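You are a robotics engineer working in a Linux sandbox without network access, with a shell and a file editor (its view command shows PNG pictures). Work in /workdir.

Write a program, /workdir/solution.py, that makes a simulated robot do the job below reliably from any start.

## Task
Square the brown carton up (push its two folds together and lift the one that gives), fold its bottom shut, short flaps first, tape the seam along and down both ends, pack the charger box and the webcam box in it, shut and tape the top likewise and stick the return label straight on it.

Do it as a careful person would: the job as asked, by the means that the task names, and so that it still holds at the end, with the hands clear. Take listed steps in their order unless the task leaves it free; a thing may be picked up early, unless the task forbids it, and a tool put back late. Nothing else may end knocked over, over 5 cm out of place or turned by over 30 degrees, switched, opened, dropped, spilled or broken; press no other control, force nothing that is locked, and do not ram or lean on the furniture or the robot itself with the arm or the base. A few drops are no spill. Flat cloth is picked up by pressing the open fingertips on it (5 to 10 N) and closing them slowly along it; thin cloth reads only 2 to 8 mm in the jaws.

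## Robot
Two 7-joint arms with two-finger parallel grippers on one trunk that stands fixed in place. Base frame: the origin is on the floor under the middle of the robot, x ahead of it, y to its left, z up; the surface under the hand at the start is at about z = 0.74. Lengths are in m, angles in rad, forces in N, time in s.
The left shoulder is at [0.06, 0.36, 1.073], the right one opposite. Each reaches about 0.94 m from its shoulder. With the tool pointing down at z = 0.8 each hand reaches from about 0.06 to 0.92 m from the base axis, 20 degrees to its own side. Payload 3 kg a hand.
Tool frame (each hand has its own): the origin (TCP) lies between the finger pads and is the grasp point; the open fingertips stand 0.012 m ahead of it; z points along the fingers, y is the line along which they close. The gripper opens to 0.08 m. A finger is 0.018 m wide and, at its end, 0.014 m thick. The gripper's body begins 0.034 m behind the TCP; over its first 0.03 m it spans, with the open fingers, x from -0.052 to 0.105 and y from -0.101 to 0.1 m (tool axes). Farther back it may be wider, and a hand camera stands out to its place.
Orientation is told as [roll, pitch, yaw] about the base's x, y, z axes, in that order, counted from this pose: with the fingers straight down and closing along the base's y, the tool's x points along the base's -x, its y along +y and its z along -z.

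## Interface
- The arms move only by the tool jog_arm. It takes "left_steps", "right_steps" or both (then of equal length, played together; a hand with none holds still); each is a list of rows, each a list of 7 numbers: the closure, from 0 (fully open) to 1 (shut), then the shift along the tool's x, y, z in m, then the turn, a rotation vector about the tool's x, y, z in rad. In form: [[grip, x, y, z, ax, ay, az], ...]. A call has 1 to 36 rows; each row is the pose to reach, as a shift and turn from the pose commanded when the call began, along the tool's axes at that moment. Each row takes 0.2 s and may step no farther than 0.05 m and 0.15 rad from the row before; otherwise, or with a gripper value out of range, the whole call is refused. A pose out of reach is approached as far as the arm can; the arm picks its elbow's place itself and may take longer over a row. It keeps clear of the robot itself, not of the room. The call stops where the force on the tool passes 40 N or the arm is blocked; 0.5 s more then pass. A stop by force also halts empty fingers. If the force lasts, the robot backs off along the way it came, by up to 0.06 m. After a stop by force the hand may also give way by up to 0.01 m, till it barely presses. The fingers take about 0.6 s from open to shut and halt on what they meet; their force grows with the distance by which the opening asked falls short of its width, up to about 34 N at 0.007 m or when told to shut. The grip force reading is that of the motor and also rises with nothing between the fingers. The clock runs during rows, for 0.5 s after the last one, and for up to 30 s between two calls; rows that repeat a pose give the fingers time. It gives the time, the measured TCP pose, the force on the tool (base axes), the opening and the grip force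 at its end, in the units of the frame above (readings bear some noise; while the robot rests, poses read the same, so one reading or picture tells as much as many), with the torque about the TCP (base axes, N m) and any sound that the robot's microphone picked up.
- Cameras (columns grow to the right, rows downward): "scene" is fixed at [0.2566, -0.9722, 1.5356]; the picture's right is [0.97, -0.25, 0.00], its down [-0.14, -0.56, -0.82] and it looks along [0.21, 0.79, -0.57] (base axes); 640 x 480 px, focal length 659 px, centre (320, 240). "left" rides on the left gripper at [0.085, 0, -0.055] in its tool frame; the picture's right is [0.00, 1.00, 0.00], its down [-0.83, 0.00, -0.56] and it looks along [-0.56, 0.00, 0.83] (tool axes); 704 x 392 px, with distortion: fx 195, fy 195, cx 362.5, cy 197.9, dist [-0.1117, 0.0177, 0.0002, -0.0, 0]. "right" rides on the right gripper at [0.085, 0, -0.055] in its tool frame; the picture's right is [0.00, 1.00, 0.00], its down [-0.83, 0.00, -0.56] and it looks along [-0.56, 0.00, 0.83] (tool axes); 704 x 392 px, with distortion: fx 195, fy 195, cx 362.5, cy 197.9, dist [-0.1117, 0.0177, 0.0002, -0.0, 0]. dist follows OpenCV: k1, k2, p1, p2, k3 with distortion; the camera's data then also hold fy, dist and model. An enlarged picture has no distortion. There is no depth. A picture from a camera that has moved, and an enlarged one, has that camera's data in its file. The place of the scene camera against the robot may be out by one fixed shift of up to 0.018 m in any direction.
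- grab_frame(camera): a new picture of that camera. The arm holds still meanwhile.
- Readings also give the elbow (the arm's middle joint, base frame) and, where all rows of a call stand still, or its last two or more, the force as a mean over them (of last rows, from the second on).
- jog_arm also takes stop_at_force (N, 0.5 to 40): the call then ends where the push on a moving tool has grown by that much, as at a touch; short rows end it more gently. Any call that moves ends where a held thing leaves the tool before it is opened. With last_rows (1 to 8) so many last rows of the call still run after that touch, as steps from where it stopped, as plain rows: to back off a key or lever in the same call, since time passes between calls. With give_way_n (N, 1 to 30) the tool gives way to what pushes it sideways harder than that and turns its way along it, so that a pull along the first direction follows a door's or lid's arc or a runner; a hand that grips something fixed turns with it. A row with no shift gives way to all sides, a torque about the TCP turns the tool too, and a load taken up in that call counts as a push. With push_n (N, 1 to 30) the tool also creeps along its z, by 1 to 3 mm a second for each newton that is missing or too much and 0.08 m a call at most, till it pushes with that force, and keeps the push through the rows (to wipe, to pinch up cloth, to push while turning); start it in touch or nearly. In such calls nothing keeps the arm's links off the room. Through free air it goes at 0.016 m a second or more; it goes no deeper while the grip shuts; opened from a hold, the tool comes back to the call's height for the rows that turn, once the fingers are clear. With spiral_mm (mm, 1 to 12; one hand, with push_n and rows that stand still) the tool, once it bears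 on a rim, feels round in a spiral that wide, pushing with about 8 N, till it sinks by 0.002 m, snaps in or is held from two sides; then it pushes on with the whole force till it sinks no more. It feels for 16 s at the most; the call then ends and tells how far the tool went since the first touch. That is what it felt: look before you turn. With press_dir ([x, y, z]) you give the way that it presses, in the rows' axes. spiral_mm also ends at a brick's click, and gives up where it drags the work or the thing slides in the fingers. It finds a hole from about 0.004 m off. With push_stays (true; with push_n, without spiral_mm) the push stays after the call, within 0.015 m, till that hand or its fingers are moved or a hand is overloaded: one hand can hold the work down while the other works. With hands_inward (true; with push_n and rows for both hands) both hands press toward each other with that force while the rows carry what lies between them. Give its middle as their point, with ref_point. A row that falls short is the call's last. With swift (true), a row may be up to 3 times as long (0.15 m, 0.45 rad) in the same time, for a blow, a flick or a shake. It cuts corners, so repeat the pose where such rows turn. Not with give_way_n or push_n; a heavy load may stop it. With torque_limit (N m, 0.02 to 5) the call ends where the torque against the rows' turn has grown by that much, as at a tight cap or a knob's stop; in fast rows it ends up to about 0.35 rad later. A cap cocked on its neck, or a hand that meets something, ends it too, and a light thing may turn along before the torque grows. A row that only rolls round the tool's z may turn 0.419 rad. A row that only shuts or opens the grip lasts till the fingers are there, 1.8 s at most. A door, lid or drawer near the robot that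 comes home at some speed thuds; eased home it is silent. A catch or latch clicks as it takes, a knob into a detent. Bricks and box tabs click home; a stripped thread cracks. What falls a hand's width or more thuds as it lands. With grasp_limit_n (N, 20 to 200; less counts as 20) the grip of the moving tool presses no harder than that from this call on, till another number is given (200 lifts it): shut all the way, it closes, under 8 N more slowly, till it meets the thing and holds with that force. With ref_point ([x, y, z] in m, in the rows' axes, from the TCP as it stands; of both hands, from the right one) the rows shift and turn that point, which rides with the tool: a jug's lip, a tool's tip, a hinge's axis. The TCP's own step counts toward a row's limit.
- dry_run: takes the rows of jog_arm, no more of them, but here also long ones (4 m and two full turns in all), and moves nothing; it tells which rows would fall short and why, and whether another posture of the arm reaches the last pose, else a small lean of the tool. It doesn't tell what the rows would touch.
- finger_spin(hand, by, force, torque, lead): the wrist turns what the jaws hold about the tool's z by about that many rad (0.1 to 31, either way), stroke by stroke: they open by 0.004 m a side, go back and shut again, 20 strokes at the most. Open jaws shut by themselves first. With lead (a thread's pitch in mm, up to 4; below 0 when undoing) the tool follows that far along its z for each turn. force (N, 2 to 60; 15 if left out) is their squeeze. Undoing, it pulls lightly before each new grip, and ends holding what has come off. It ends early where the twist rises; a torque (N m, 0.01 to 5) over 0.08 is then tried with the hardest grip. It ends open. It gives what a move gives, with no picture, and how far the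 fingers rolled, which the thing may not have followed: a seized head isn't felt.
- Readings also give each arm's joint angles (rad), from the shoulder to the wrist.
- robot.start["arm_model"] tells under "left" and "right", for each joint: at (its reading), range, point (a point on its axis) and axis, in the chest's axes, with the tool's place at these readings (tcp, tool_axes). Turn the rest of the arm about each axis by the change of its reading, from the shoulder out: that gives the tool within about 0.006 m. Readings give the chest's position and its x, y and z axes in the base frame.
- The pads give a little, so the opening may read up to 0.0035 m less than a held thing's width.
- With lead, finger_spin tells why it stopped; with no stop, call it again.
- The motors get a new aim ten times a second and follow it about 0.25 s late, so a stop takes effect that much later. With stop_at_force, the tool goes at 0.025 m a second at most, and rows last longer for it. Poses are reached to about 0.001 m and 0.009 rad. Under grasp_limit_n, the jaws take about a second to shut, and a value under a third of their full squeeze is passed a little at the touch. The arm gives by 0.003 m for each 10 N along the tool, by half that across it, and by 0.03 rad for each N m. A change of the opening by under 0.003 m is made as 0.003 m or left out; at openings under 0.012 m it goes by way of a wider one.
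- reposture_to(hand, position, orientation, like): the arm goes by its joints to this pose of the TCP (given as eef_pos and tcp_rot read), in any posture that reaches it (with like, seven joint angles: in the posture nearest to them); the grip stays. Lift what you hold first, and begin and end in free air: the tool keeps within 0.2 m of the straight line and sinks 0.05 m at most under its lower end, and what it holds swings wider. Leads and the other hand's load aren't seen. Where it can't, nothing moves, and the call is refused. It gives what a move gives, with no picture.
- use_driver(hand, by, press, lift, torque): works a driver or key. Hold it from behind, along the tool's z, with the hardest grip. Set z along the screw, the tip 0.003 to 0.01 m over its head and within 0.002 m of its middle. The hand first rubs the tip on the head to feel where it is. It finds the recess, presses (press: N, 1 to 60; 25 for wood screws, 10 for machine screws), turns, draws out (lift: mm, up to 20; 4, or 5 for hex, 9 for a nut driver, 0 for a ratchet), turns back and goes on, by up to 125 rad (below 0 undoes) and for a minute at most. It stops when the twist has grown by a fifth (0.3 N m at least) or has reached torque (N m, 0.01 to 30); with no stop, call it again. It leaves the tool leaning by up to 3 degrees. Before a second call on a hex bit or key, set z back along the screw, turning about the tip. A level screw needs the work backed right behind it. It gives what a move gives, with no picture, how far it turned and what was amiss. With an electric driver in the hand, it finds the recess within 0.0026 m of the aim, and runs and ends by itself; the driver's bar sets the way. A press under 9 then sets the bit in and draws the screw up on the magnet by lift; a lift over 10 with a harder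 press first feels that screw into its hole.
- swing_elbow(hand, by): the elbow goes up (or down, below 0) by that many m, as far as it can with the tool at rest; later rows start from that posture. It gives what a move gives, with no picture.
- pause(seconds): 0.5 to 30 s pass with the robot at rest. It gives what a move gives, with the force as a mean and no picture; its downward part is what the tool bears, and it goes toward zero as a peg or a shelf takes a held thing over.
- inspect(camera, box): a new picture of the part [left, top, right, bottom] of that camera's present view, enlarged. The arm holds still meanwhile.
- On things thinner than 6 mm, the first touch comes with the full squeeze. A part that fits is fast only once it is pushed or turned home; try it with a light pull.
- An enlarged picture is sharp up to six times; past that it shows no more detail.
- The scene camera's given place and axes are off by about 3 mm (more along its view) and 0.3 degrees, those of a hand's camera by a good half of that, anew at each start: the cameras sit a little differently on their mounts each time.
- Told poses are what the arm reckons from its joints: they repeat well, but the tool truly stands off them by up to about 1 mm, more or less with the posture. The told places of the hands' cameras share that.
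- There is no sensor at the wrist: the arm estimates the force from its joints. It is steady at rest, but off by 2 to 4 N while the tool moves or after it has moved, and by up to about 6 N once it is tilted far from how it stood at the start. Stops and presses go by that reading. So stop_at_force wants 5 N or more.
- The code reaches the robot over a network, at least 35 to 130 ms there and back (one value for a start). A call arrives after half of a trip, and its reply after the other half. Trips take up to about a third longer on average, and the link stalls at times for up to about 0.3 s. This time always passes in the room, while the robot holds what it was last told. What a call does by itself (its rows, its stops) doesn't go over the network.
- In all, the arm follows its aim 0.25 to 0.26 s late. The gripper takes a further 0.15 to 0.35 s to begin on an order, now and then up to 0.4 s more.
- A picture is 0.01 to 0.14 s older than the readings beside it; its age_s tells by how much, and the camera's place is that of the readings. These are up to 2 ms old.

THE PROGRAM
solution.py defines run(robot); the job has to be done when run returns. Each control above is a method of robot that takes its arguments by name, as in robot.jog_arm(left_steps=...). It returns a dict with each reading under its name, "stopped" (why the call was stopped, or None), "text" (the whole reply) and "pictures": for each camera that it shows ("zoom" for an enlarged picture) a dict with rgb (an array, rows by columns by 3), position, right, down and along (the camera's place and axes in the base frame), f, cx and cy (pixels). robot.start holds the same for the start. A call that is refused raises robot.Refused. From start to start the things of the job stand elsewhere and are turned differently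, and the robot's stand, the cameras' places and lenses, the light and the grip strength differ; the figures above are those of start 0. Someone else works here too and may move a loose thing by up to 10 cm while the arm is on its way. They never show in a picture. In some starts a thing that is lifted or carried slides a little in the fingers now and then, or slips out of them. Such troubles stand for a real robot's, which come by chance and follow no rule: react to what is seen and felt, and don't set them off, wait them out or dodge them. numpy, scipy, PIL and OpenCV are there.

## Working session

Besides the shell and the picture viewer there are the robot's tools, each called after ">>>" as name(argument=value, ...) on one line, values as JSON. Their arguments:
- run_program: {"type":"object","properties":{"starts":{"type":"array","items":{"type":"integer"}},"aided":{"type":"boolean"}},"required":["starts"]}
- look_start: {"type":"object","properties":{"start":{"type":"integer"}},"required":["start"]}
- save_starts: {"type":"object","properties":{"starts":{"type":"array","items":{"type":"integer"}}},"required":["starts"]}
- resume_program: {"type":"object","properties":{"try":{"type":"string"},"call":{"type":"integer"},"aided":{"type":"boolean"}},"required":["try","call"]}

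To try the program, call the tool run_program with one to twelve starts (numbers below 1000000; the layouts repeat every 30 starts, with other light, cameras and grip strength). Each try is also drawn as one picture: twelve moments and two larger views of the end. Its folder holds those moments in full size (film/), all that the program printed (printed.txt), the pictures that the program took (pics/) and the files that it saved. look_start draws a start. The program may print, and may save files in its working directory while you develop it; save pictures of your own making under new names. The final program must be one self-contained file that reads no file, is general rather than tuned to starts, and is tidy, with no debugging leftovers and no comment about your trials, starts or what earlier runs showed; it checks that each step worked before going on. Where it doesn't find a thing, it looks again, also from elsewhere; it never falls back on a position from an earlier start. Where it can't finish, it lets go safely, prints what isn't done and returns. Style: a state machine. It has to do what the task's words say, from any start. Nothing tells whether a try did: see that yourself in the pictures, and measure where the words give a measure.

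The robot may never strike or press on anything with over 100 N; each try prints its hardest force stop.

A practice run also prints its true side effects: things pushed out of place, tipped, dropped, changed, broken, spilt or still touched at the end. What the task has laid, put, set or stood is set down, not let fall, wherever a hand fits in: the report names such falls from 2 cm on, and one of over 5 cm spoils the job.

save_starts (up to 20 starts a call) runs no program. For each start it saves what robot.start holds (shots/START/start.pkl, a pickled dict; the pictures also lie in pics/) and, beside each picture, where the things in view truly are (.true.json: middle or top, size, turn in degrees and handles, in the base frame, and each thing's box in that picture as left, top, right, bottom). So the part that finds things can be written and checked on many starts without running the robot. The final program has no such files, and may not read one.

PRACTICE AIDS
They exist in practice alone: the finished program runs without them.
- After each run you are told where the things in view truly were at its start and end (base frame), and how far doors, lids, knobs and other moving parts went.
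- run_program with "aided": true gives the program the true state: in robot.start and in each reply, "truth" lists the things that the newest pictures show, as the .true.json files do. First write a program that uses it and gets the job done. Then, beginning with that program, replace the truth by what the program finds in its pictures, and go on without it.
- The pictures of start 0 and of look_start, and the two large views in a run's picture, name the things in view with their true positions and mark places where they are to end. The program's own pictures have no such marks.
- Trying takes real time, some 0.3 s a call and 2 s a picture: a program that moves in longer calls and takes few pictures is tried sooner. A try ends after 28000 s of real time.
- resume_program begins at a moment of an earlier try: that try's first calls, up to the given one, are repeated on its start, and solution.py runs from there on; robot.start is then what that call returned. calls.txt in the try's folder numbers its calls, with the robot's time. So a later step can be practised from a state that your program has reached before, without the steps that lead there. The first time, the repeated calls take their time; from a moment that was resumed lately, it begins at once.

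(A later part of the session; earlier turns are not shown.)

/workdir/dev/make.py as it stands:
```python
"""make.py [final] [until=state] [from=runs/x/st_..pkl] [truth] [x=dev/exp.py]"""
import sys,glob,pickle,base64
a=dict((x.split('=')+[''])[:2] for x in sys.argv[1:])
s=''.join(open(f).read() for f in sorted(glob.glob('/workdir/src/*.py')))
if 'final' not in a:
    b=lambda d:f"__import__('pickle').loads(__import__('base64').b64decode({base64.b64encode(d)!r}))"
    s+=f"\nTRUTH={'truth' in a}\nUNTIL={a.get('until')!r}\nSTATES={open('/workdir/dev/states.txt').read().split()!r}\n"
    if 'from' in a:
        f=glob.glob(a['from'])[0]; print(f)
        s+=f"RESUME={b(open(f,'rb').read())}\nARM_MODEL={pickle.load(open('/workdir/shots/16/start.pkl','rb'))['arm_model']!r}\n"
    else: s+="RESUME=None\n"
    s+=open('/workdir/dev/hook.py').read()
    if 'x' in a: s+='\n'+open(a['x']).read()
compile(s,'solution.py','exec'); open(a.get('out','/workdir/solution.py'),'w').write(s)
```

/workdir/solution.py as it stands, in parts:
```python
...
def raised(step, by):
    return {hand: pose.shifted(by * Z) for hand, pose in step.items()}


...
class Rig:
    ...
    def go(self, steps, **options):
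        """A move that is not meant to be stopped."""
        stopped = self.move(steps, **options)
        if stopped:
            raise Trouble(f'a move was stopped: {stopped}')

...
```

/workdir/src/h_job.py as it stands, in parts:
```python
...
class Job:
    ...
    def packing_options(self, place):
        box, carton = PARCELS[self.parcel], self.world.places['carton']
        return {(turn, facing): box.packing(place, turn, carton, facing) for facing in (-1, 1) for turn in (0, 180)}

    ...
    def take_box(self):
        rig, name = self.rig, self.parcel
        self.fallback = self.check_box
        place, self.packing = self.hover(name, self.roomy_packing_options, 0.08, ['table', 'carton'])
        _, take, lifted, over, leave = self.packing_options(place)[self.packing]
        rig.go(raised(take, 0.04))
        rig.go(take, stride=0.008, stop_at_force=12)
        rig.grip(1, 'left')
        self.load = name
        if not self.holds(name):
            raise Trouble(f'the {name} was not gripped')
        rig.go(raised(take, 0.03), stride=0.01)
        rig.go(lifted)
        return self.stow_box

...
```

>>> run_program(starts=[900000,900001,900002,900003,900004,900005,900006,900007,900024,900025,900029,900027])

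```text
start 900000: the program ran to its end; ended at 1170 s after 618 calls; force stops 0; side effects: none; picture: runs/100_start900000/film.png
truly, at the start (base frame, m): brown carton middle [0.496, -0.039, 0.742], turned -69.0 degrees; charger box middle [0.45, 0.172, 0.758], turned 96.0 degrees; brown carton inside top [0.455, -0.056, 0.818], turned -69.0 degrees; webcam box middle [0.603, 0.149, 0.76], turned 50.0 degrees; return label middle [0.718, 0.171, 0.815], turned -94.0 degrees; carton leaflet middle [0.809, -0.13, 0.882], turned -90.0 degrees; brown carton back top flap middle [0.634, -0.147, 0.751], turned to 0.0 degrees (shut 90.0, open 0.0); brown carton back wall middle [0.551, -0.179, 0.751], turned to 178.0 degrees (shut 90.0, open 0.0); brown carton front top flap middle [0.579, -0.007, 0.742], turned to 0.0 degrees (shut 90.0, open 0.0); brown carton back bottom flap middle [0.469, -0.211, 0.751], turned to 0.0 degrees (shut 90.0, open 0.0); label feeder middle [0.744, 0.169, 0.777], turned -94.0 degrees; brown carton left top flap middle [0.563, 0.024, 0.748], turned to 0.0 degrees (shut 90.0, open 0.0); brown carton left wall middle [0.484, -0.007, 0.748], turned to 2.0 degrees (shut 90.0, open 0.0); brown carton front bottom flap middle [0.414, -0.072, 0.742], turned to 0.0 degrees (shut 90.0, open 0.0); brown carton left bottom flap middle [0.405, -0.038, 0.748], turned to 0.0 degrees (shut 90.0, open 0.0); red tape gun middle [0.558, -0.395, 0.769], turned 1.0 degrees
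truly, at the end (base frame, m): brown carton middle [0.513, -0.217, 0.792], turned -99.0 degrees; return label middle [0.467, -0.212, 0.845], turned 170.0 degrees; brown carton right top flap middle [0.424, -0.281, 0.839], turned to 90.9 degrees (shut 90.0, open 0.0); brown carton right wall middle [0.42, -0.318, 0.792], turned to 87.5 degrees (shut 90.0, open 0.0); brown carton back top flap middle [0.398, -0.205, 0.843], turned to 90.1 degrees (shut 90.0, open 0.0); brown carton front top flap middle [0.476, -0.211, 0.843], turned to 90.3 degrees (shut 90.0, open 0.0); red tape gun middle [0.56, -0.428, 0.769], turned 3.0 degrees
truly, parts that move: brown carton back top flap turns from 90 (shut) to 0 (open) degrees: 0 at the start, -87.1 to 90.3 on the way, 90.1 at the end; brown carton back wall turns from 90 (shut) to 0 (open) degrees: 178 at the start, 45 to 178 on the way, 92.5 at the end; brown carton front top flap turns from 90 (shut) to 0 (open) degrees: 0 at the start, -87.9 to 90.3 on the way, 90.3 at the end; brown carton back bottom flap turns from 90 (shut) to 0 (open) degrees: 0 at the start, -2.2 to 90.5 on the way, 90 at the end; brown carton left top flap turns from 90 (shut) to 0 (open) degrees: 0 at the start, -0.1 to 148.5 on the way, 90 at the end; brown carton left wall turns from 90 (shut) to 0 (open) degrees: 2 at the start, 2 to 135 on the way, 87.5 at the end; brown carton front bottom flap turns from 90 (shut) to 0 (open) degrees: 0 at the start, -1.5 to 90.3 on the way, 90 at the end; brown carton left bottom flap turns from 90 (shut) to 0 (open) degrees: 0 at the start, 0 to 145.7 on the way, 89.7 at the end
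Done.
end 618 check_label 1024s

start 900001: the program ran to its end; ended at 1194 s after 656 calls; force stops 0; side effects: none; picture: runs/100_start900001/film.png
truly, at the start (base frame, m): brown carton middle [0.513, -0.146, 0.742], turned -92.0 degrees; charger box middle [0.387, 0.052, 0.758], turned -104.0 degrees; brown carton inside top [0.468, -0.144, 0.818], turned -92.0 degrees; webcam box middle [0.574, 0.069, 0.76], turned 10.0 degrees; return label middle [0.7, 0.082, 0.815], turned -101.0 degrees; label feeder middle [0.726, 0.077, 0.777], turned -101.0 degrees; carton leaflet middle [0.746, -0.245, 0.882], turned -90.0 degrees; brown carton back wall middle [0.506, -0.295, 0.751], turned to 178.0 degrees (shut 90.0, open 0.0); brown carton back top flap middle [0.595, -0.299, 0.751], turned to 0.0 degrees (shut 90.0, open 0.0); brown carton right wall middle [0.505, -0.331, 0.744], turned to 2.0 degrees (shut 90.0, open 0.0); brown carton right top flap middle [0.59, -0.334, 0.744], turned to -0.0 degrees (shut 90.0, open 0.0); brown carton back bottom flap middle [0.418, -0.292, 0.751], turned to 0.0 degrees (shut 90.0, open 0.0); brown carton right bottom flap middle [0.42, -0.327, 0.744], turned to -0.0 degrees (shut 90.0, open 0.0); red tape gun middle [0.487, -0.498, 0.769], turned 15.0 degrees; brown carton front top flap middle [0.602, -0.15, 0.742], turned to 0.0 degrees (shut 90.0, open 0.0); brown carton left wall middle [0.514, -0.111, 0.748], turned to 2.0 degrees (shut 90.0, open 0.0)
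truly, at the end (base frame, m): brown carton middle [0.465, -0.213, 0.792], turned -100.0 degrees; return label middle [0.415, -0.213, 0.845], turned 170.0 degrees; brown carton right top flap middle [0.375, -0.276, 0.838], turned to 91.8 degrees (shut 90.0, open 0.0); brown carton right wall middle [0.37, -0.314, 0.792], turned to 87.6 degrees (shut 90.0, open 0.0); red tape gun middle [0.485, -0.496, 0.769], turned 17.0 degrees; brown carton front top flap middle [0.427, -0.207, 0.843], turned to 90.3 degrees (shut 90.0, open 0.0); brown carton back top flap middle [0.35, -0.2, 0.843], turned to 90.1 degrees (shut 90.0, open 0.0)
truly, parts that move: brown carton back wall turns from 90 (shut) to 0 (open) degrees: 178 at the start, 45.8 to 178 on the way, 92.4 at the end; brown carton back top flap turns from 90 (shut) to 0 (open) degrees: 0 at the start, -87.4 to 90.3 on the way, 90.1 at the end; brown carton right wall turns from 90 (shut) to 0 (open) degrees: 2 at the start, 2 to 134.2 on the way, 87.6 at the end; brown carton right top flap turns from 90 (shut) to 0 (open) degrees: -0 at the start, -0.1 to 151.4 on the way, 91.8 at the end; brown carton back bottom flap turns from 90 (shut) to 0 (open) degrees: 0 at the start, -2.1 to 90.5 on the way, 90 at the end; brown carton right bottom flap turns from 90 (shut) to 0 (open) degrees: -0 at the start, -0.2 to 157.7 on the way, 92.6 at the end; brown carton front top flap turns from 90 (shut) to 0 (open) degrees: 0 at the start, -87.5 to 90.3 on the way, 90.3 at the end; brown carton left wall turns from 90 (shut) to 0 (open) degrees: 2 at the start, 2 to 134.2 on the way, 87.6 at the end
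Done.
end 656 check_label 1034s

start 900002: the program ran to its end; ended at 1209 s after 675 calls; force stops 0; side effects: none; picture: runs/100_start900002/film.png
truly, at the start (base frame, m): brown carton middle [0.42, -0.155, 0.742], turned -90.0 degrees; charger box middle [0.318, 0.068, 0.758], turned 16.0 degrees; brown carton inside top [0.375, -0.155, 0.818], turned -90.0 degrees; webcam box middle [0.474, 0.054, 0.76], turned 136.0 degrees; return label middle [0.6, 0.085, 0.815], turned -90.0 degrees; label feeder middle [0.626, 0.085, 0.777], turned -90.0 degrees; carton leaflet middle [0.709, -0.23, 0.882], turned -90.0 degrees; brown carton back top flap middle [0.509, -0.305, 0.751], turned to 0.0 degrees (shut 90.0, open 0.0); brown carton right top flap middle [0.505, -0.34, 0.744], turned to -0.0 degrees (shut 90.0, open 0.0); brown carton back wall middle [0.42, -0.305, 0.751], turned to 178.0 degrees (shut 90.0, open 0.0); brown carton right wall middle [0.42, -0.34, 0.744], turned to 2.0 degrees (shut 90.0, open 0.0); red tape gun middle [0.454, -0.526, 0.769], turned 2.0 degrees; brown carton front top flap middle [0.509, -0.155, 0.742], turned to 0.0 degrees (shut 90.0, open 0.0); brown carton left top flap middle [0.505, -0.12, 0.748], turned to 0.0 degrees (shut 90.0, open 0.0); brown carton back bottom flap middle [0.331, -0.305, 0.751], turned to 0.0 degrees (shut 90.0, open 0.0); brown carton right bottom flap middle [0.335, -0.34, 0.744], turned to -0.0 degrees (shut 90.0, open 0.0)
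truly, at the end (base frame, m): brown carton middle [0.471, -0.262, 0.792], turned -108.0 degrees; return label middle [0.425, -0.252, 0.845], turned 162.0 degrees; brown carton right top flap middle [0.372, -0.311, 0.837], turned to 93.3 degrees (shut 90.0, open 0.0); brown carton front top flap middle [0.435, -0.251, 0.843], turned to 90.3 degrees (shut 90.0, open 0.0); brown carton right wall middle [0.362, -0.348, 0.792], turned to 87.5 degrees (shut 90.0, open 0.0); brown carton back top flap middle [0.359, -0.233, 0.843], turned to 90.2 degrees (shut 90.0, open 0.0); red tape gun middle [0.453, -0.523, 0.769], turned 4.0 degrees; brown carton left top flap middle [0.421, -0.172, 0.839], turned to 90.0 degrees (shut 90.0, open 0.0)
truly, parts that move: brown carton back top flap turns from 90 (shut) to 0 (open) degrees: 0 at the start, -87.2 to 90.4 on the way, 90.2 at the end; brown carton right top flap turns from 90 (shut) to 0 (open) degrees: -0 at the start, -0.3 to 153.9 on the way, 93.3 at the end; brown carton back wall turns from 90 (shut) to 0 (open) degrees: 178 at the start, 45.8 to 178 on the way, 92.5 at the end; brown carton right wall turns from 90 (shut) to 0 (open) degrees: 2 at the start, 2 to 134.2 on the way, 87.5 at the end; brown carton front top flap turns from 90 (shut) to 0 (open) degrees: 0 at the start, -87.9 to 90.3 on the way, 90.3 at the end; brown carton left top flap turns from 90 (shut) to 0 (open) degrees: 0 at the start, -0.4 to 145.7 on the way, 90 at the end; brown carton back bottom flap turns from 90 (shut) to 0 (open) degrees: 0 at the start, -1.7 to 90.5 on the way, 90 at the end; brown carton right bottom flap turns from 90 (shut) to 0 (open) degrees: -0 at the start, -0 to 158.7 on the way, 93.2 at the end
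374 STOP stopped in row 4 (left hand): the held thing left the tool; the comman
take_box: a move was stopped: stopped in row 4 (left hand): the held thing left the tool; the commanded pose is now the measured one
@ 374 check_box: the charger box is not in the carton
@ 383 Done.
end 675 check_label 940s

start 900003: the program ran to its end; ended at 1194 s after 648 calls; force stops 0; side effects: none; picture: runs/100_start900003/film.png
truly, at the start (base frame, m): brown carton middle [0.512, -0.016, 0.742], turned -101.0 degrees; charger box middle [0.372, 0.227, 0.758], turned 146.0 degrees; brown carton inside top [0.469, -0.007, 0.818], turned -101.0 degrees; webcam box middle [0.534, 0.265, 0.76], turned -33.0 degrees; return label middle [0.65, 0.235, 0.815], turned -90.0 degrees; carton leaflet middle [0.759, -0.08, 0.882], turned -90.0 degrees; brown carton back top flap middle [0.57, -0.18, 0.751], turned to 0.0 degrees (shut 90.0, open 0.0); brown carton front top flap middle [0.599, -0.033, 0.742], turned to 0.0 degrees (shut 90.0, open 0.0); brown carton left top flap middle [0.603, 0.002, 0.748], turned to 0.0 degrees (shut 90.0, open 0.0); label feeder middle [0.676, 0.235, 0.777], turned -90.0 degrees; brown carton back wall middle [0.483, -0.162, 0.751], turned to 178.0 degrees (shut 90.0, open 0.0); brown carton left wall middle [0.519, 0.019, 0.748], turned to 2.0 degrees (shut 90.0, open 0.0); brown carton back bottom flap middle [0.396, -0.145, 0.751], turned to 0.0 degrees (shut 90.0, open 0.0); brown carton left bottom flap middle [0.436, 0.036, 0.748], turned to 0.0 degrees (shut 90.0, open 0.0); brown carton front bottom flap middle [0.425, 0.002, 0.742], turned to 0.0 degrees (shut 90.0, open 0.0); red tape gun middle [0.504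, -0.376, 0.769], turned 2.0 degrees
truly, at the end (base frame, m): brown carton middle [0.5, -0.206, 0.792], turned -100.0 degrees; return label middle [0.455, -0.203, 0.847], turned 168.0 degrees; brown carton right top flap middle [0.41, -0.268, 0.838], turned to 92.3 degrees (shut 90.0, open 0.0); brown carton right wall middle [0.405, -0.306, 0.792], turned to 87.5 degrees (shut 90.0, open 0.0); red tape gun middle [0.502, -0.409, 0.769], turned 4.0 degrees; brown carton front top flap middle [0.463, -0.2, 0.845], turned to 87.8 degrees (shut 90.0, open 0.0); brown carton back top flap middle [0.386, -0.192, 0.843], turned to 89.4 degrees (shut 90.0, open 0.0)
truly, parts that move: brown carton back top flap turns from 90 (shut) to 0 (open) degrees: 0 at the start, -86.6 to 90.1 on the way, 89.4 at the end; brown carton front top flap turns from 90 (shut) to 0 (open) degrees: 0 at the start, -88.2 to 90.3 on the way, 87.8 at the end; brown carton left top flap turns from 90 (shut) to 0 (open) degrees: 0 at the start, 0 to 144.7 on the way, 89.6 at the end; brown carton back wall turns from 90 (shut) to 0 (open) degrees: 178 at the start, 45 to 178 on the way, 92.5 at the end; brown carton left wall turns from 90 (shut) to 0 (open) degrees: 2 at the start, 2 to 135 on the way, 87.5 at the end; brown carton back bottom flap turns from 90 (shut) to 0 (open) degrees: 0 at the start, -1.9 to 90.5 on the way, 90 at the end; brown carton left bottom flap turns from 90 (shut) to 0 (open) degrees: 0 at the start, -0.1 to 145.5 on the way, 89.7 at the end; brown carton front bottom flap turns from 90 (shut) to 0 (open) degrees: 0 at the start, -1.4 to 90.3 on the way, 90 at the end
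Done.
end 648 check_label 1052s

start 900004: the program ran to its end; ended at 1159 s after 653 calls; force stops 0; side effects: none; picture: runs/100_start900004/film.png
truly, at the start (base frame, m): brown carton middle [0.464, -0.105, 0.742], turned -95.0 degrees; charger box middle [0.355, 0.106, 0.758], turned 99.0 degrees; brown carton inside top [0.42, -0.101, 0.818], turned -95.0 degrees; webcam box middle [0.509, 0.124, 0.76], turned -123.0 degrees; return label middle [0.625, 0.132, 0.815], turned -86.0 degrees; carton leaflet middle [0.709, -0.182, 0.882], turned -91.0 degrees; label feeder middle [0.651, 0.133, 0.777], turned -86.0 degrees; brown carton back top flap middle [0.541, -0.261, 0.751], turned to 0.0 degrees (shut 90.0, open 0.0); brown carton back wall middle [0.452, -0.254, 0.751], turned to 178.0 degrees (shut 90.0, open 0.0); brown carton front top flap middle [0.553, -0.112, 0.742], turned to 0.0 degrees (shut 90.0, open 0.0); brown carton right wall middle [0.449, -0.289, 0.744], turned to 2.0 degrees (shut 90.0, open 0.0); brown carton left top flap middle [0.552, -0.077, 0.748], turned to 0.0 degrees (shut 90.0, open 0.0); brown carton left wall middle [0.467, -0.07, 0.748], turned to 2.0 degrees (shut 90.0, open 0.0); brown carton back bottom flap middle [0.364, -0.247, 0.751], turned to 0.0 degrees (shut 90.0, open 0.0); brown carton right bottom flap middle [0.365, -0.282, 0.744], turned to -0.0 degrees (shut 90.0, open 0.0); brown carton front bottom flap middle [0.376, -0.097, 0.742], turned to 0.0 degrees (shut 90.0, open 0.0)
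truly, at the end (base frame, m): brown carton middle [0.476, -0.246, 0.792], turned -108.0 degrees; return label middle [0.429, -0.236, 0.845], turned 162.0 degrees; brown carton right top flap middle [0.377, -0.294, 0.838], turned to 92.0 degrees (shut 90.0, open 0.0); brown carton right wall middle [0.367, -0.331, 0.792], turned to 87.5 degrees (shut 90.0, open 0.0); brown carton front top flap middle [0.439, -0.234, 0.843], turned to 90.3 degrees (shut 90.0, open 0.0); red tape gun middle [0.452, -0.437, 0.769], turned 9.0 degrees; brown carton back top flap middle [0.364, -0.216, 0.843], turned to 90.2 degrees (shut 90.0, open 0.0)
truly, parts that move: brown carton back top flap turns from 90 (shut) to 0 (open) degrees: 0 at the start, -87.7 to 90.3 on the way, 90.2 at the end; brown carton back wall turns from 90 (shut) to 0 (open) degrees: 178 at the start, 46 to 178 on the way, 92.5 at the end; brown carton front top flap turns from 90 (shut) to 0 (open) degrees: 0 at the start, -88.5 to 90.3 on the way, 90.3 at the end; brown carton right wall turns from 90 (shut) to 0 (open) degrees: 2 at the start, 2 to 134 on the way, 87.5 at the end; brown carton left top flap turns from 90 (shut) to 0 (open) degrees: 0 at the start, -0.1 to 146.5 on the way, 90 at the end; brown carton left wall turns from 90 (shut) to 0 (open) degrees: 2 at the start, 2 to 134 on the way, 87.5 at the end; brown carton back bottom flap turns from 90 (shut) to 0 (open) degrees: 0 at the start, -2.2 to 90.5 on the way, 90 at the end; brown carton right bottom flap turns from 90 (shut) to 0 (open) degrees: -0 at the start, -0.2 to 160.1 on the way, 94.1 at the end
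Done.
end 653 check_label 979s

start 900005: the program ran to its end; ended at 1263 s after 679 calls; force stops 0; side effects: none; picture: runs/100_start900005/film.png
truly, at the start (base frame, m): brown carton middle [0.37, -0.147, 0.742], turned -75.0 degrees; charger box middle [0.34, 0.059, 0.758], turned 79.0 degrees; brown carton inside top [0.327, -0.159, 0.818], turned -75.0 degrees; webcam box middle [0.477, 0.07, 0.76], turned -173.0 degrees; return label middle [0.615, 0.084, 0.815], turned -108.0 degrees; label feeder middle [0.639, 0.076, 0.777], turned -108.0 degrees; carton leaflet middle [0.705, -0.298, 0.882], turned -88.0 degrees; brown carton back top flap middle [0.495, -0.268, 0.751], turned to 0.0 degrees (shut 90.0, open 0.0); brown carton right top flap middle [0.5, -0.303, 0.744], turned to -0.0 degrees (shut 90.0, open 0.0); brown carton back wall middle [0.409, -0.292, 0.751], turned to 178.0 degrees (shut 90.0, open 0.0); brown carton right wall middle [0.418, -0.326, 0.744], turned to 2.0 degrees (shut 90.0, open 0.0); red tape gun middle [0.447, -0.479, 0.769], turned 0.0 degrees; brown carton back bottom flap middle [0.323, -0.315, 0.751], turned to 0.0 degrees (shut 90.0, open 0.0); brown carton right bottom flap middle [0.336, -0.348, 0.744], turned to -0.0 degrees (shut 90.0, open 0.0); brown carton front top flap middle [0.456, -0.124, 0.742], turned to 0.0 degrees (shut 90.0, open 0.0); brown carton left top flap middle [0.443, -0.091, 0.748], turned to 0.0 degrees (shut 90.0, open 0.0)
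truly, at the end (base frame, m): brown carton middle [0.448, -0.183, 0.792], turned -99.0 degrees; return label middle [0.405, -0.179, 0.845], turned 170.0 degrees; brown carton right top flap middle [0.359, -0.246, 0.838], turned to 92.0 degrees (shut 90.0, open 0.0); red tape gun middle [0.445, -0.478, 0.769], turned 2.0 degrees; brown carton right wall middle [0.354, -0.284, 0.792], turned to 87.5 degrees (shut 90.0, open 0.0); brown carton front top flap middle [0.411, -0.177, 0.843], turned to 90.3 degrees (shut 90.0, open 0.0); brown carton back top flap middle [0.334, -0.171, 0.843], turned to 90.2 degrees (shut 90.0, open 0.0)
truly, parts that move: brown carton back top flap turns from 90 (shut) to 0 (open) degrees: 0 at the start, -87.5 to 90.4 on the way, 90.2 at the end; brown carton right top flap turns from 90 (shut) to 0 (open) degrees: -0 at the start, -0.2 to 153.1 on the way, 92 at the end; brown carton back wall turns from 90 (shut) to 0 (open) degrees: 178 at the start, 46 to 178 on the way, 92.5 at the end; brown carton right wall turns from 90 (shut) to 0 (open) degrees: 2 at the start, 2 to 134 on the way, 87.5 at the end; brown carton back bottom flap turns from 90 (shut) to 0 (open) degrees: 0 at the start, -1.5 to 90.4 on the way, 90 at the end; brown carton right bottom flap turns from 90 (shut) to 0 (open) degrees: -0 at the start, -0.2 to 156.7 on the way, 91.9 at the end; brown carton front top flap turns from 90 (shut) to 0 (open) degrees: 0 at the start, -91.5 to 90.3 on the way, 90.3 at the end; brown carton left top flap turns from 90 (shut) to 0 (open) degrees: 0 at the start, -0.6 to 148.8 on the way, 90.1 at the end
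615 take_label cannot follow
Done.
end 679 check_label 1027s

start 900006: the program ran to its end; ended at 1102 s after 601 calls; force stops 0; side effects: none; picture: runs/100_start900006/film.png
truly, at the start (base frame, m): brown carton middle [0.538, -0.118, 0.742], turned -93.0 degrees; charger box middle [0.36, 0.057, 0.758], turned 71.0 degrees; brown carton inside top [0.493, -0.116, 0.818], turned -93.0 degrees; webcam box middle [0.482, 0.083, 0.76], turned 21.0 degrees; return label middle [0.626, 0.073, 0.815], turned -85.0 degrees; brown carton back wall middle [0.531, -0.268, 0.751], turned to 178.0 degrees (shut 90.0, open 0.0); brown carton back bottom flap middle [0.442, -0.264, 0.751], turned to 0.0 degrees (shut 90.0, open 0.0); brown carton right wall middle [0.529, -0.303, 0.744], turned to 2.0 degrees (shut 90.0, open 0.0); brown carton right bottom flap middle [0.444, -0.299, 0.744], turned to -0.0 degrees (shut 90.0, open 0.0); label feeder middle [0.652, 0.075, 0.777], turned -85.0 degrees; brown carton back top flap middle [0.62, -0.272, 0.751], turned to 0.0 degrees (shut 90.0, open 0.0); brown carton right top flap middle [0.614, -0.307, 0.744], turned to -0.0 degrees (shut 90.0, open 0.0); red tape gun middle [0.474, -0.53, 0.769], turned 1.0 degrees; carton leaflet middle [0.757, -0.227, 0.882], turned -89.0 degrees; brown carton front bottom flap middle [0.449, -0.114, 0.742], turned to 0.0 degrees (shut 90.0, open 0.0); brown carton left wall middle [0.539, -0.083, 0.748], turned to 2.0 degrees (shut 90.0, open 0.0)
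truly, at the end (base frame, m): brown carton middle [0.492, -0.263, 0.792], turned -108.0 degrees; return label middle [0.444, -0.255, 0.847], turned 161.0 degrees; brown carton right top flap middle [0.394, -0.311, 0.838], turned to 91.5 degrees (shut 90.0, open 0.0); brown carton front top flap middle [0.456, -0.251, 0.844], turned to 88.2 degrees (shut 90.0, open 0.0); brown carton right wall middle [0.383, -0.348, 0.792], turned to 87.6 degrees (shut 90.0, open 0.0); brown carton back top flap middle [0.38, -0.233, 0.843], turned to 89.7 degrees (shut 90.0, open 0.0); red tape gun middle [0.474, -0.53, 0.769], turned 2.0 degrees; brown carton left top flap middle [0.442, -0.172, 0.839], turned to 89.7 degrees (shut 90.0, open 0.0)
truly, parts that move: brown carton back wall turns from 90 (shut) to 0 (open) degrees: 178 at the start, 45 to 178 on the way, 92.4 at the end; brown carton back bottom flap turns from 90 (shut) to 0 (open) degrees: 0 at the start, -2.1 to 90.5 on the way, 90 at the end; brown carton right wall turns from 90 (shut) to 0 (open) degrees: 2 at the start, 2 to 135 on the way, 87.6 at the end; brown carton right bottom flap turns from 90 (shut) to 0 (open) degrees: -0 at the start, -0.2 to 159.5 on the way, 93.8 at the end; brown carton back top flap turns from 90 (shut) to 0 (open) degrees: 0 at the start, -88.2 to 90.3 on the way, 89.7 at the end; brown carton right top flap turns from 90 (shut) to 0 (open) degrees: -0 at the start, -0 to 150.9 on the way, 91.5 at the end; brown carton front bottom flap turns from 90 (shut) to 0 (open) degrees: 0 at the start, -1.4 to 90.4 on the way, 90 at the end; brown carton left wall turns from 90 (shut) to 0 (open) degrees: 2 at the start, 2 to 135 on the way, 87.6 at the end
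Done.
end 601 check_label 849s

start 900007: the program ran to its end; ended at 1169 s after 675 calls; force stops 0; side effects: none; picture: runs/100_start900007/film.png
truly, at the start (base frame, m): brown carton middle [0.487, -0.026, 0.742], turned -85.0 degrees; charger box middle [0.439, 0.179, 0.758], turned -161.0 degrees; brown carton inside top [0.443, -0.03, 0.818], turned -85.0 degrees; webcam box middle [0.62, 0.21, 0.76], turned -49.0 degrees; return label middle [0.761, 0.223, 0.815], turned -83.0 degrees; brown carton back top flap middle [0.589, -0.167, 0.751], turned to 0.0 degrees (shut 90.0, open 0.0); brown carton back wall middle [0.501, -0.175, 0.751], turned to 178.0 degrees (shut 90.0, open 0.0); brown carton back bottom flap middle [0.413, -0.183, 0.751], turned to 0.0 degrees (shut 90.0, open 0.0); red tape gun middle [0.542, -0.356, 0.769], turned -8.0 degrees; brown carton front top flap middle [0.575, -0.017, 0.742], turned to 0.0 degrees (shut 90.0, open 0.0); carton leaflet middle [0.808, -0.081, 0.882], turned -91.0 degrees; brown carton left top flap middle [0.568, 0.017, 0.748], turned to 0.0 degrees (shut 90.0, open 0.0); brown carton left wall middle [0.484, 0.009, 0.748], turned to 2.0 degrees (shut 90.0, open 0.0); brown carton front bottom flap middle [0.399, -0.034, 0.742], turned to 0.0 degrees (shut 90.0, open 0.0); brown carton left bottom flap middle [0.399, 0.001, 0.748], turned to 0.0 degrees (shut 90.0, open 0.0); label feeder middle [0.787, 0.227, 0.777], turned -83.0 degrees
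truly, at the end (base frame, m): brown carton middle [0.538, -0.154, 0.792], turned -116.0 degrees; return label middle [0.494, -0.135, 0.845], turned 154.0 degrees; brown carton right top flap middle [0.434, -0.189, 0.838], turned to 91.7 degrees (shut 90.0, open 0.0); red tape gun middle [0.542, -0.372, 0.769], turned -5.0 degrees
truly, parts that move: brown carton back top flap turns from 90 (shut) to 0 (open) degrees: 0 at the start, -88.4 to 90.3 on the way, 90.2 at the end; brown carton back wall turns from 90 (shut) to 0 (open) degrees: 178 at the start, 45.8 to 178 on the way, 92.5 at the end; brown carton back bottom flap turns from 90 (shut) to 0 (open) degrees: 0 at the start, -2.5 to 90.5 on the way, 90 at the end; brown carton front top flap turns from 90 (shut) to 0 (open) degrees: 0 at the start, -87.7 to 90.3 on the way, 90.3 at the end; brown carton left top flap turns from 90 (shut) to 0 (open) degrees: 0 at the start, -0.3 to 148.1 on the way, 90 at the end; brown carton left wall turns from 90 (shut) to 0 (open) degrees: 2 at the start, 2 to 134.2 on the way, 87.5 at the end; brown carton front bottom flap turns from 90 (shut) to 0 (open) degrees: 0 at the start, -1.4 to 90.3 on the way, 90 at the end; brown carton left bottom flap turns from 90 (shut) to 0 (open) degrees: 0 at the start, -0.1 to 146.8 on the way, 89.7 at the end
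Done.
end 675 check_label 1027s

start 900024: the program ran to its end; ended at 1338 s after 717 calls; force stops 0; side effects: none; picture: runs/100_start900024/film.png
truly, at the start (base frame, m): brown carton middle [0.42, -0.053, 0.742], turned -101.0 degrees; charger box middle [0.324, 0.163, 0.758], turned -86.0 degrees; brown carton inside top [0.376, -0.045, 0.818], turned -101.0 degrees; webcam box middle [0.54, 0.144, 0.76], turned -39.0 degrees; return label middle [0.647, 0.185, 0.815], turned -86.0 degrees; carton leaflet middle [0.71, -0.119, 0.882], turned -91.0 degrees; label feeder middle [0.673, 0.187, 0.777], turned -86.0 degrees; brown carton back top flap middle [0.479, -0.217, 0.751], turned to 0.0 degrees (shut 90.0, open 0.0); brown carton right top flap middle [0.469, -0.25, 0.744], turned to -0.0 degrees (shut 90.0, open 0.0); brown carton front top flap middle [0.507, -0.069, 0.742], turned to 0.0 degrees (shut 90.0, open 0.0); brown carton left top flap middle [0.51, -0.034, 0.748], turned to 0.0 degrees (shut 90.0, open 0.0); brown carton back wall middle [0.392, -0.2, 0.751], turned to 178.0 degrees (shut 90.0, open 0.0); red tape gun middle [0.45, -0.408, 0.769], turned -9.0 degrees; brown carton right wall middle [0.385, -0.235, 0.744], turned to 2.0 degrees (shut 90.0, open 0.0); brown carton left wall middle [0.426, -0.018, 0.748], turned to 2.0 degrees (shut 90.0, open 0.0); brown carton left bottom flap middle [0.343, -0.003, 0.748], turned to 0.0 degrees (shut 90.0, open 0.0)
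truly, at the end (base frame, m): brown carton middle [0.448, -0.08, 0.792], turned -99.0 degrees; return label middle [0.4, -0.077, 0.845], turned 171.0 degrees; red tape gun middle [0.448, -0.405, 0.769], turned -7.0 degrees
truly, parts that move: brown carton back top flap turns from 90 (shut) to 0 (open) degrees: 0 at the start, -88.4 to 90.4 on the way, 90.1 at the end; brown carton right top flap turns from 90 (shut) to 0 (open) degrees: -0 at the start, -0.1 to 153.1 on the way, 92.9 at the end; brown carton front top flap turns from 90 (shut) to 0 (open) degrees: 0 at the start, -88.2 to 90.4 on the way, 90.3 at the end; brown carton left top flap turns from 90 (shut) to 0 (open) degrees: 0 at the start, -0.2 to 148.4 on the way, 90 at the end; brown carton back wall turns from 90 (shut) to 0 (open) degrees: 178 at the start, 45.4 to 178 on the way, 90.6 at the end; brown carton right wall turns from 90 (shut) to 0 (open) degrees: 2 at the start, 2 to 134.6 on the way, 89.4 at the end; brown carton left wall turns from 90 (shut) to 0 (open) degrees: 2 at the start, 2 to 134.6 on the way, 89.4 at the end; brown carton left bottom flap turns from 90 (shut) to 0 (open) degrees: 0 at the start, -0.2 to 146.4 on the way, 89.7 at the end
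Done.
end 716 check_label 1066s

start 900025: the program ran to its end; ended at 1227 s after 662 calls; force stops 0; side effects: none; picture: runs/100_start900025/film.png
truly, at the start (base frame, m): brown carton middle [0.37, -0.183, 0.742], turned -82.0 degrees; charger box middle [0.311, 0.069, 0.758], turned 120.0 degrees; brown carton inside top [0.325, -0.189, 0.818], turned -82.0 degrees; webcam box middle [0.489, 0.053, 0.76], turned 167.0 degrees; return label middle [0.649, 0.082, 0.815], turned -91.0 degrees; brown carton back wall middle [0.39, -0.331, 0.751], turned to 178.0 degrees (shut 90.0, open 0.0); brown carton back top flap middle [0.478, -0.319, 0.751], turned to 0.0 degrees (shut 90.0, open 0.0); brown carton right wall middle [0.395, -0.366, 0.744], turned to 2.0 degrees (shut 90.0, open 0.0); brown carton right top flap middle [0.479, -0.354, 0.744], turned to -0.0 degrees (shut 90.0, open 0.0); brown carton back bottom flap middle [0.302, -0.343, 0.751], turned to 0.0 degrees (shut 90.0, open 0.0); brown carton front top flap middle [0.458, -0.171, 0.742], turned to 0.0 degrees (shut 90.0, open 0.0); label feeder middle [0.675, 0.081, 0.777], turned -91.0 degrees; brown carton right bottom flap middle [0.311, -0.377, 0.744], turned to -0.0 degrees (shut 90.0, open 0.0); carton leaflet middle [0.675, -0.225, 0.882], turned -95.0 degrees; brown carton left wall middle [0.365, -0.148, 0.748], turned to 2.0 degrees (shut 90.0, open 0.0); brown carton left top flap middle [0.449, -0.136, 0.748], turned to 0.0 degrees (shut 90.0, open 0.0)
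truly, at the end (base frame, m): brown carton middle [0.431, -0.179, 0.792], turned -100.0 degrees; return label middle [0.387, -0.174, 0.845], turned 171.0 degrees; brown carton right top flap middle [0.341, -0.242, 0.837], turned to 92.5 degrees (shut 90.0, open 0.0); red tape gun middle [0.467, -0.535, 0.769], turned 2.0 degrees; brown carton right wall middle [0.337, -0.279, 0.792], turned to 87.4 degrees (shut 90.0, open 0.0); brown carton front top flap middle [0.394, -0.172, 0.843], turned to 90.3 degrees (shut 90.0, open 0.0)
truly, parts that move: brown carton back wall turns from 90 (shut) to 0 (open) degrees: 178 at the start, 46.9 to 178 on the way, 92.6 at the end; brown carton back top flap turns from 90 (shut) to 0 (open) degrees: 0 at the start, -87.3 to 90.4 on the way, 90.2 at the end; brown carton right wall turns from 90 (shut) to 0 (open) degrees: 2 at the start, 2 to 133.1 on the way, 87.4 at the end; brown carton right top flap turns from 90 (shut) to 0 (open) degrees: -0 at the start, -0.1 to 152.5 on the way, 92.5 at the end; brown carton back bottom flap turns from 90 (shut) to 0 (open) degrees: 0 at the start, -1.9 to 90.5 on the way, 90 at the end; brown carton front top flap turns from 90 (shut) to 0 (open) degrees: 0 at the start, -87.9 to 90.3 on the way, 90.3 at the end; brown carton right bottom flap turns from 90 (shut) to 0 (open) degrees: -0 at the start, -0.3 to 159 on the way, 93.4 at the end; brown carton left wall turns from 90 (shut) to 0 (open) degrees: 2 at the start, 2 to 133.1 on the way, 87.4 at the end
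Done.
end 662 check_label 1007s

start 900029: the program ran to its end; ended at 1269 s after 678 calls; force stops 0; side effects: none; picture: runs/100_start900029/film.png
truly, at the start (base frame, m): brown carton middle [0.42, -0.105, 0.742], turned -90.0 degrees; charger box middle [0.335, 0.115, 0.758], turned -86.0 degrees; brown carton inside top [0.375, -0.105, 0.818], turned -90.0 degrees; webcam box middle [0.468, 0.131, 0.76], turned -57.0 degrees; return label middle [0.6, 0.135, 0.815], turned -90.0 degrees; label feeder middle [0.626, 0.135, 0.777], turned -90.0 degrees; carton leaflet middle [0.709, -0.18, 0.882], turned -90.0 degrees; brown carton back top flap middle [0.509, -0.255, 0.751], turned to 0.0 degrees (shut 90.0, open 0.0); brown carton left top flap middle [0.505, -0.07, 0.748], turned to 0.0 degrees (shut 90.0, open 0.0); red tape gun middle [0.454, -0.476, 0.769], turned 2.0 degrees; brown carton back wall middle [0.42, -0.255, 0.751], turned to 178.0 degrees (shut 90.0, open 0.0); brown carton left wall middle [0.42, -0.07, 0.748], turned to 2.0 degrees (shut 90.0, open 0.0); brown carton front top flap middle [0.509, -0.105, 0.742], turned to 0.0 degrees (shut 90.0, open 0.0); brown carton left bottom flap middle [0.335, -0.07, 0.748], turned to 0.0 degrees (shut 90.0, open 0.0); brown carton back bottom flap middle [0.331, -0.255, 0.751], turned to 0.0 degrees (shut 90.0, open 0.0); brown carton front bottom flap middle [0.331, -0.105, 0.742], turned to 0.0 degrees (shut 90.0, open 0.0)
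truly, at the end (base frame, m): brown carton middle [0.463, -0.246, 0.792], turned -108.0 degrees; return label middle [0.419, -0.235, 0.845], turned 161.0 degrees; brown carton right top flap middle [0.364, -0.295, 0.837], turned to 92.7 degrees (shut 90.0, open 0.0); brown carton front top flap middle [0.426, -0.234, 0.843], turned to 90.3 degrees (shut 90.0, open 0.0); brown carton right wall middle [0.354, -0.331, 0.792], turned to 87.5 degrees (shut 90.0, open 0.0); red tape gun middle [0.453, -0.475, 0.769], turned 4.0 degrees; brown carton back top flap middle [0.351, -0.216, 0.843], turned to 90.1 degrees (shut 90.0, open 0.0)
truly, parts that move: brown carton back top flap turns from 90 (shut) to 0 (open) degrees: 0 at the start, -87.5 to 90.3 on the way, 90.1 at the end; brown carton left top flap turns from 90 (shut) to 0 (open) degrees: 0 at the start, -0.4 to 146.9 on the way, 90 at the end; brown carton back wall turns from 90 (shut) to 0 (open) degrees: 178 at the start, 45.9 to 178 on the way, 92.5 at the end; brown carton left wall turns from 90 (shut) to 0 (open) degrees: 2 at the start, 2 to 134.1 on the way, 87.5 at the end; brown carton front top flap turns from 90 (shut) to 0 (open) degrees: 0 at the start, -88.1 to 90.3 on the way, 90.3 at the end; brown carton left bottom flap turns from 90 (shut) to 0 (open) degrees: 0 at the start, -0.1 to 147.3 on the way, 89.7 at the end; brown carton back bottom flap turns from 90 (shut) to 0 (open) degrees: 0 at the start, -1.8 to 90.5 on the way, 90 at the end; brown carton front bottom flap turns from 90 (shut) to 0 (open) degrees: 0 at the start, -1.4 to 90.4 on the way, 90 at the end
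Done.
end 678 check_label 1073s

start 900027: the program ran to its end; ended at 1170 s after 632 calls; force stops 0; side effects: none; picture: runs/100_start900027/film.png
truly, at the start (base frame, m): brown carton middle [0.449, -0.045, 0.742], turned -67.0 degrees; charger box middle [0.34, 0.186, 0.758], turned 86.0 degrees; brown carton inside top [0.408, -0.063, 0.818], turned -67.0 degrees; webcam box middle [0.436, 0.153, 0.76], turned -80.0 degrees; return label middle [0.664, 0.172, 0.815], turned -76.0 degrees; carton leaflet middle [0.762, -0.139, 0.882], turned -90.0 degrees; label feeder middle [0.689, 0.178, 0.777], turned -76.0 degrees; brown carton back top flap middle [0.59, -0.147, 0.751], turned to 0.0 degrees (shut 90.0, open 0.0); brown carton right top flap middle [0.601, -0.181, 0.744], turned to -0.0 degrees (shut 90.0, open 0.0); brown carton back wall middle [0.509, -0.183, 0.751], turned to 178.0 degrees (shut 90.0, open 0.0); brown carton left top flap middle [0.513, 0.021, 0.748], turned to 0.0 degrees (shut 90.0, open 0.0); brown carton front top flap middle [0.531, -0.01, 0.742], turned to 0.0 degrees (shut 90.0, open 0.0); red tape gun middle [0.495, -0.383, 0.769], turned 13.0 degrees; brown carton back bottom flap middle [0.427, -0.218, 0.751], turned to 0.0 degrees (shut 90.0, open 0.0); brown carton right bottom flap middle [0.445, -0.249, 0.744], turned to -0.0 degrees (shut 90.0, open 0.0); brown carton left wall middle [0.435, -0.013, 0.748], turned to 2.0 degrees (shut 90.0, open 0.0)
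truly, at the end (base frame, m): brown carton middle [0.494, -0.187, 0.792], turned -100.0 degrees; return label middle [0.448, -0.183, 0.845], turned 169.0 degrees; brown carton right top flap middle [0.403, -0.248, 0.837], turned to 92.7 degrees (shut 90.0, open 0.0); brown carton right wall middle [0.397, -0.286, 0.792], turned to 87.8 degrees (shut 90.0, open 0.0); red tape gun middle [0.498, -0.382, 0.769], turned 15.0 degrees; brown carton front top flap middle [0.456, -0.18, 0.843], turned to 90.3 degrees (shut 90.0, open 0.0); brown carton back top flap middle [0.379, -0.172, 0.843], turned to 90.1 degrees (shut 90.0, open 0.0)
truly, parts that move: brown carton back top flap turns from 90 (shut) to 0 (open) degrees: 0 at the start, -88.1 to 90.3 on the way, 90.1 at the end; brown carton right top flap turns from 90 (shut) to 0 (open) degrees: -0 at the start, -0 to 152.9 on the way, 92.7 at the end; brown carton back wall turns from 90 (shut) to 0 (open) degrees: 178 at the start, 45.3 to 178 on the way, 92.2 at the end; brown carton left top flap turns from 90 (shut) to 0 (open) degrees: 0 at the start, 0 to 147.9 on the way, 90 at the end; brown carton front top flap turns from 90 (shut) to 0 (open) degrees: 0 at the start, -87.8 to 90.3 on the way, 90.3 at the end; brown carton back bottom flap turns from 90 (shut) to 0 (open) degrees: 0 at the start, -2.5 to 90.4 on the way, 90 at the end; brown carton right bottom flap turns from 90 (shut) to 0 (open) degrees: -0 at the start, -0.2 to 154.4 on the way, 90.5 at the end; brown carton left wall turns from 90 (shut) to 0 (open) degrees: 2 at the start, 2 to 134.7 on the way, 87.8 at the end
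292 turn_over cannot follow
300 turn_over cannot follow
Done.
end 632 check_label 989s
```

```bash
cd /workdir; cp -r src /tmp/src_batch100; python - <<'E'
import glob,cv2,numpy as np
fs=sorted(glob.glob('runs/*/pics/*zoom*.png')); print(len(fs), fs[:6]); print(glob.glob('*.png'), glob.glob('dev/*.png')[:10])
E
```

```text
33 ['runs/003_start16/pics/003_zoom.png', 'runs/003_start16/pics/009_zoom.png', 'runs/003_start16/pics/012_zoom.png', 'runs/004_start16/pics/003_zoom.png', 'runs/004_start16/pics/004_zoom.png', 'runs/004_start16/pics/009_zoom.png']
[] []
```

```bash
cd /workdir; python - <<'E'
import glob,cv2,numpy as np
fs=sorted(glob.glob('runs/00[0-3]*/pics/*.png')); print(len(fs)); print([f for f in fs if 'zoom' in f], sorted(glob.glob('runs/00[0-2]*')))
d='runs/100_start900001/pics/'; ps=sorted(glob.glob(d+'*.png')); print(ps[-4:])
im=cv2.imread('start0/pics/000_scene.png'); a=cv2.resize(im,None,fx=1,fy=1)
z=cv2.imread('runs/003_start16/pics/003_zoom.png'); print(z.shape)
z=cv2.resize(z,(int(z.shape[1]*480/z.shape[0]),480))
cv2.imwrite('/tmp/m.png',np.hstack([a,z]))
E
```

```text
10
['runs/003_start16/pics/003_zoom.png', 'runs/003_start16/pics/009_zoom.png', 'runs/003_start16/pics/012_zoom.png'] []
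['runs/100_start900001/pics/670_left.png', 'runs/100_start900001/pics/671_right.png', 'runs/100_start900001/pics/704_left.png', 'runs/100_start900001/pics/705_right.png']
(390, 704, 3)
```

View /tmp/m.png

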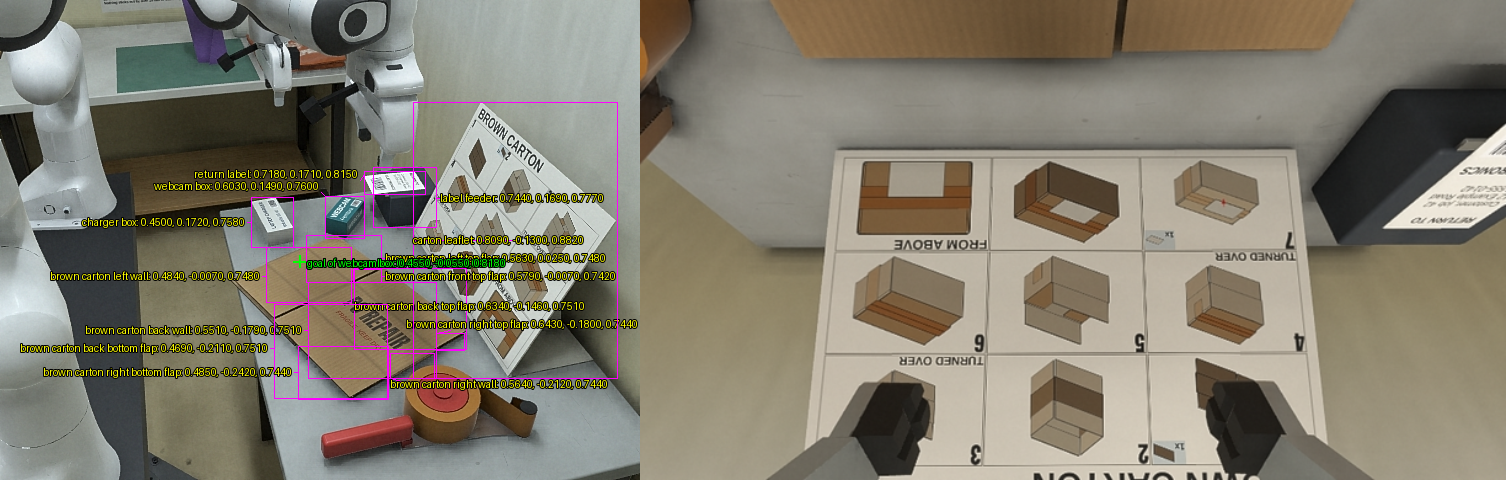

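```bash
cd /workdir; python dev/make.py final; wc -l solution.py; awk 'length>120' solution.py | wc -l; python - <<'E'
import ast,re,collections
s=open('/workdir/solution.py').read(); t=ast.parse(s)
words=collections.Counter(re.findall(r'[A-Za-z_]\w*',s))
defs=[n.name for n in ast.walk(t) if isinstance(n,(ast.FunctionDef,ast.ClassDef))]
defs+=[x.id for n in t.body if isinstance(n,ast.Assign) for tg in n.targets for x in ast.walk(tg) if isinstance(x,ast.Name)]
print('unused',[d for d in defs if words[d]<2 and not d.startswith('__')])
for f in ast.walk(t):
    if isinstance(f,ast.FunctionDef):
        st={x.id for x in ast.walk(f) if isinstance(x,ast.Name) and isinstance(x.ctx,ast.Store)}|{a.arg for a in f.args.args}
        ld={x.id for x in ast.walk(f) if isinstance(x,ast.Name) and isinstance(x.ctx,ast.Load)}
        u=st-ld-{'_','self'}
        if u: print(f.name,u)
E
grep -n -i "open(\|truth\|pickle\|debug\|trial\|TODO\|imwrite\|earlier\|start [0-9]" solution.py; grep -n "print(" solution.py; sed -n 1,32p solution.py; grep -n "^#\|  # " solution.py | cut -c1-150
```

```text
2246 solution.py
0
unused []
take_box {'over', 'leave'}
1436:                print(f'{state.__name__}: {trouble}')
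1441:        print('Not done: ' + ', '.join(self.to_do) if self.to_do else 'Done.')
1496:            print(f'leave: {trouble}')
"""Erect, pack, tape and label a carton with two arms.

The job is a state machine (class Job). Each state looks at the things it needs, plans postures that
keep the arms clear of the room and of each other, acts, and checks the outcome before it hands on.

Places on the table are frames with x pointing away from the robot, y to the left and z up from the
table top. The carton's length runs along the y of its frame.
"""
import itertools
import math
import re
from collections import Counter, namedtuple

import cv2
import numpy as np
from scipy.optimize import minimize
from scipy.spatial.transform import Rotation

X, Y, Z = np.eye(3)
DOWN = np.diag([-1.0, 1.0, -1.0])
HANDS = {'left': 1, 'right': -1}
TABLE_Z = 0.74
FINGERTIP = 0.012
HAND_CAMERA = np.array([0.085, 0, -0.055])

# Carton, between the creases
BOARD = 0.0035
LENGTH, WIDTH, FLAP = 0.22, 0.15, 0.076
LONG_WALL = 0.101
END, SIDE = LENGTH / 2 + BOARD, WIDTH / 2 + BOARD


26:# Carton, between the creases
33:# ---------------------------------------------------------------- geometry
128:# ---------------------------------------------------------------- arms
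130:# Balls (x, y, z, radius) that cover the hand and the last links, in the tool frame
260:# ---------------------------------------------------------------- planning
265:QUICK, THOROUGH = 80, 600  # the number of postures from which a search starts
406:# ---------------------------------------------------------------- hand poses and strokes
582:# The tape gun's frame: origin under the middle of the handle, x toward the nose, z up as it lies on its side
702:# ---------------------------------------------------------------- the robot
793:# ---------------------------------------------------------------- seeing
1066:# ---------------------------------------------------------------- what the things look like
1132:# ---------------------------------------------------------------- what is known of the table
1286:# ---------------------------------------------------------------- one strip of tape
1397:# ---------------------------------------------------------------- the job
1405:# Something for the arms to do, by any one of its options, with the carton at a (place, size)
1464:    # ------------------------------------------------------------ letting go
1499:    # ------------------------------------------------------------ looking
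1534:    # ------------------------------------------------------------ getting there
1637:    # ------------------------------------------------------------ choosing places
1746:    # ------------------------------------------------------------ states: erecting the carton
1905:    # ------------------------------------------------------------ states: flaps
1954:    # ------------------------------------------------------------ states: tape
2077:    # ------------------------------------------------------------ states: packing
2160:    # ------------------------------------------------------------ states: label
```

```bash
cd /workdir; python - <<'E'
import sys; sys.path.insert(0,'dev'); from ed import *
sub('src/h_job.py','''        _, take, lifted, over, leave = self.packing_options(place)[self.packing]
        rig.go(raised(take, 0.04))''','''        _, take, lifted, _, _ = self.packing_options(place)[self.packing]
        rig.go(raised(take, 0.04))''')
E
python dev/make.py final; md5sum solution.py; cp solution.py /workdir/dev/final_v1.py
```

```text
ea51b8da9c934d47c7ade161fba82948  solution.py
```

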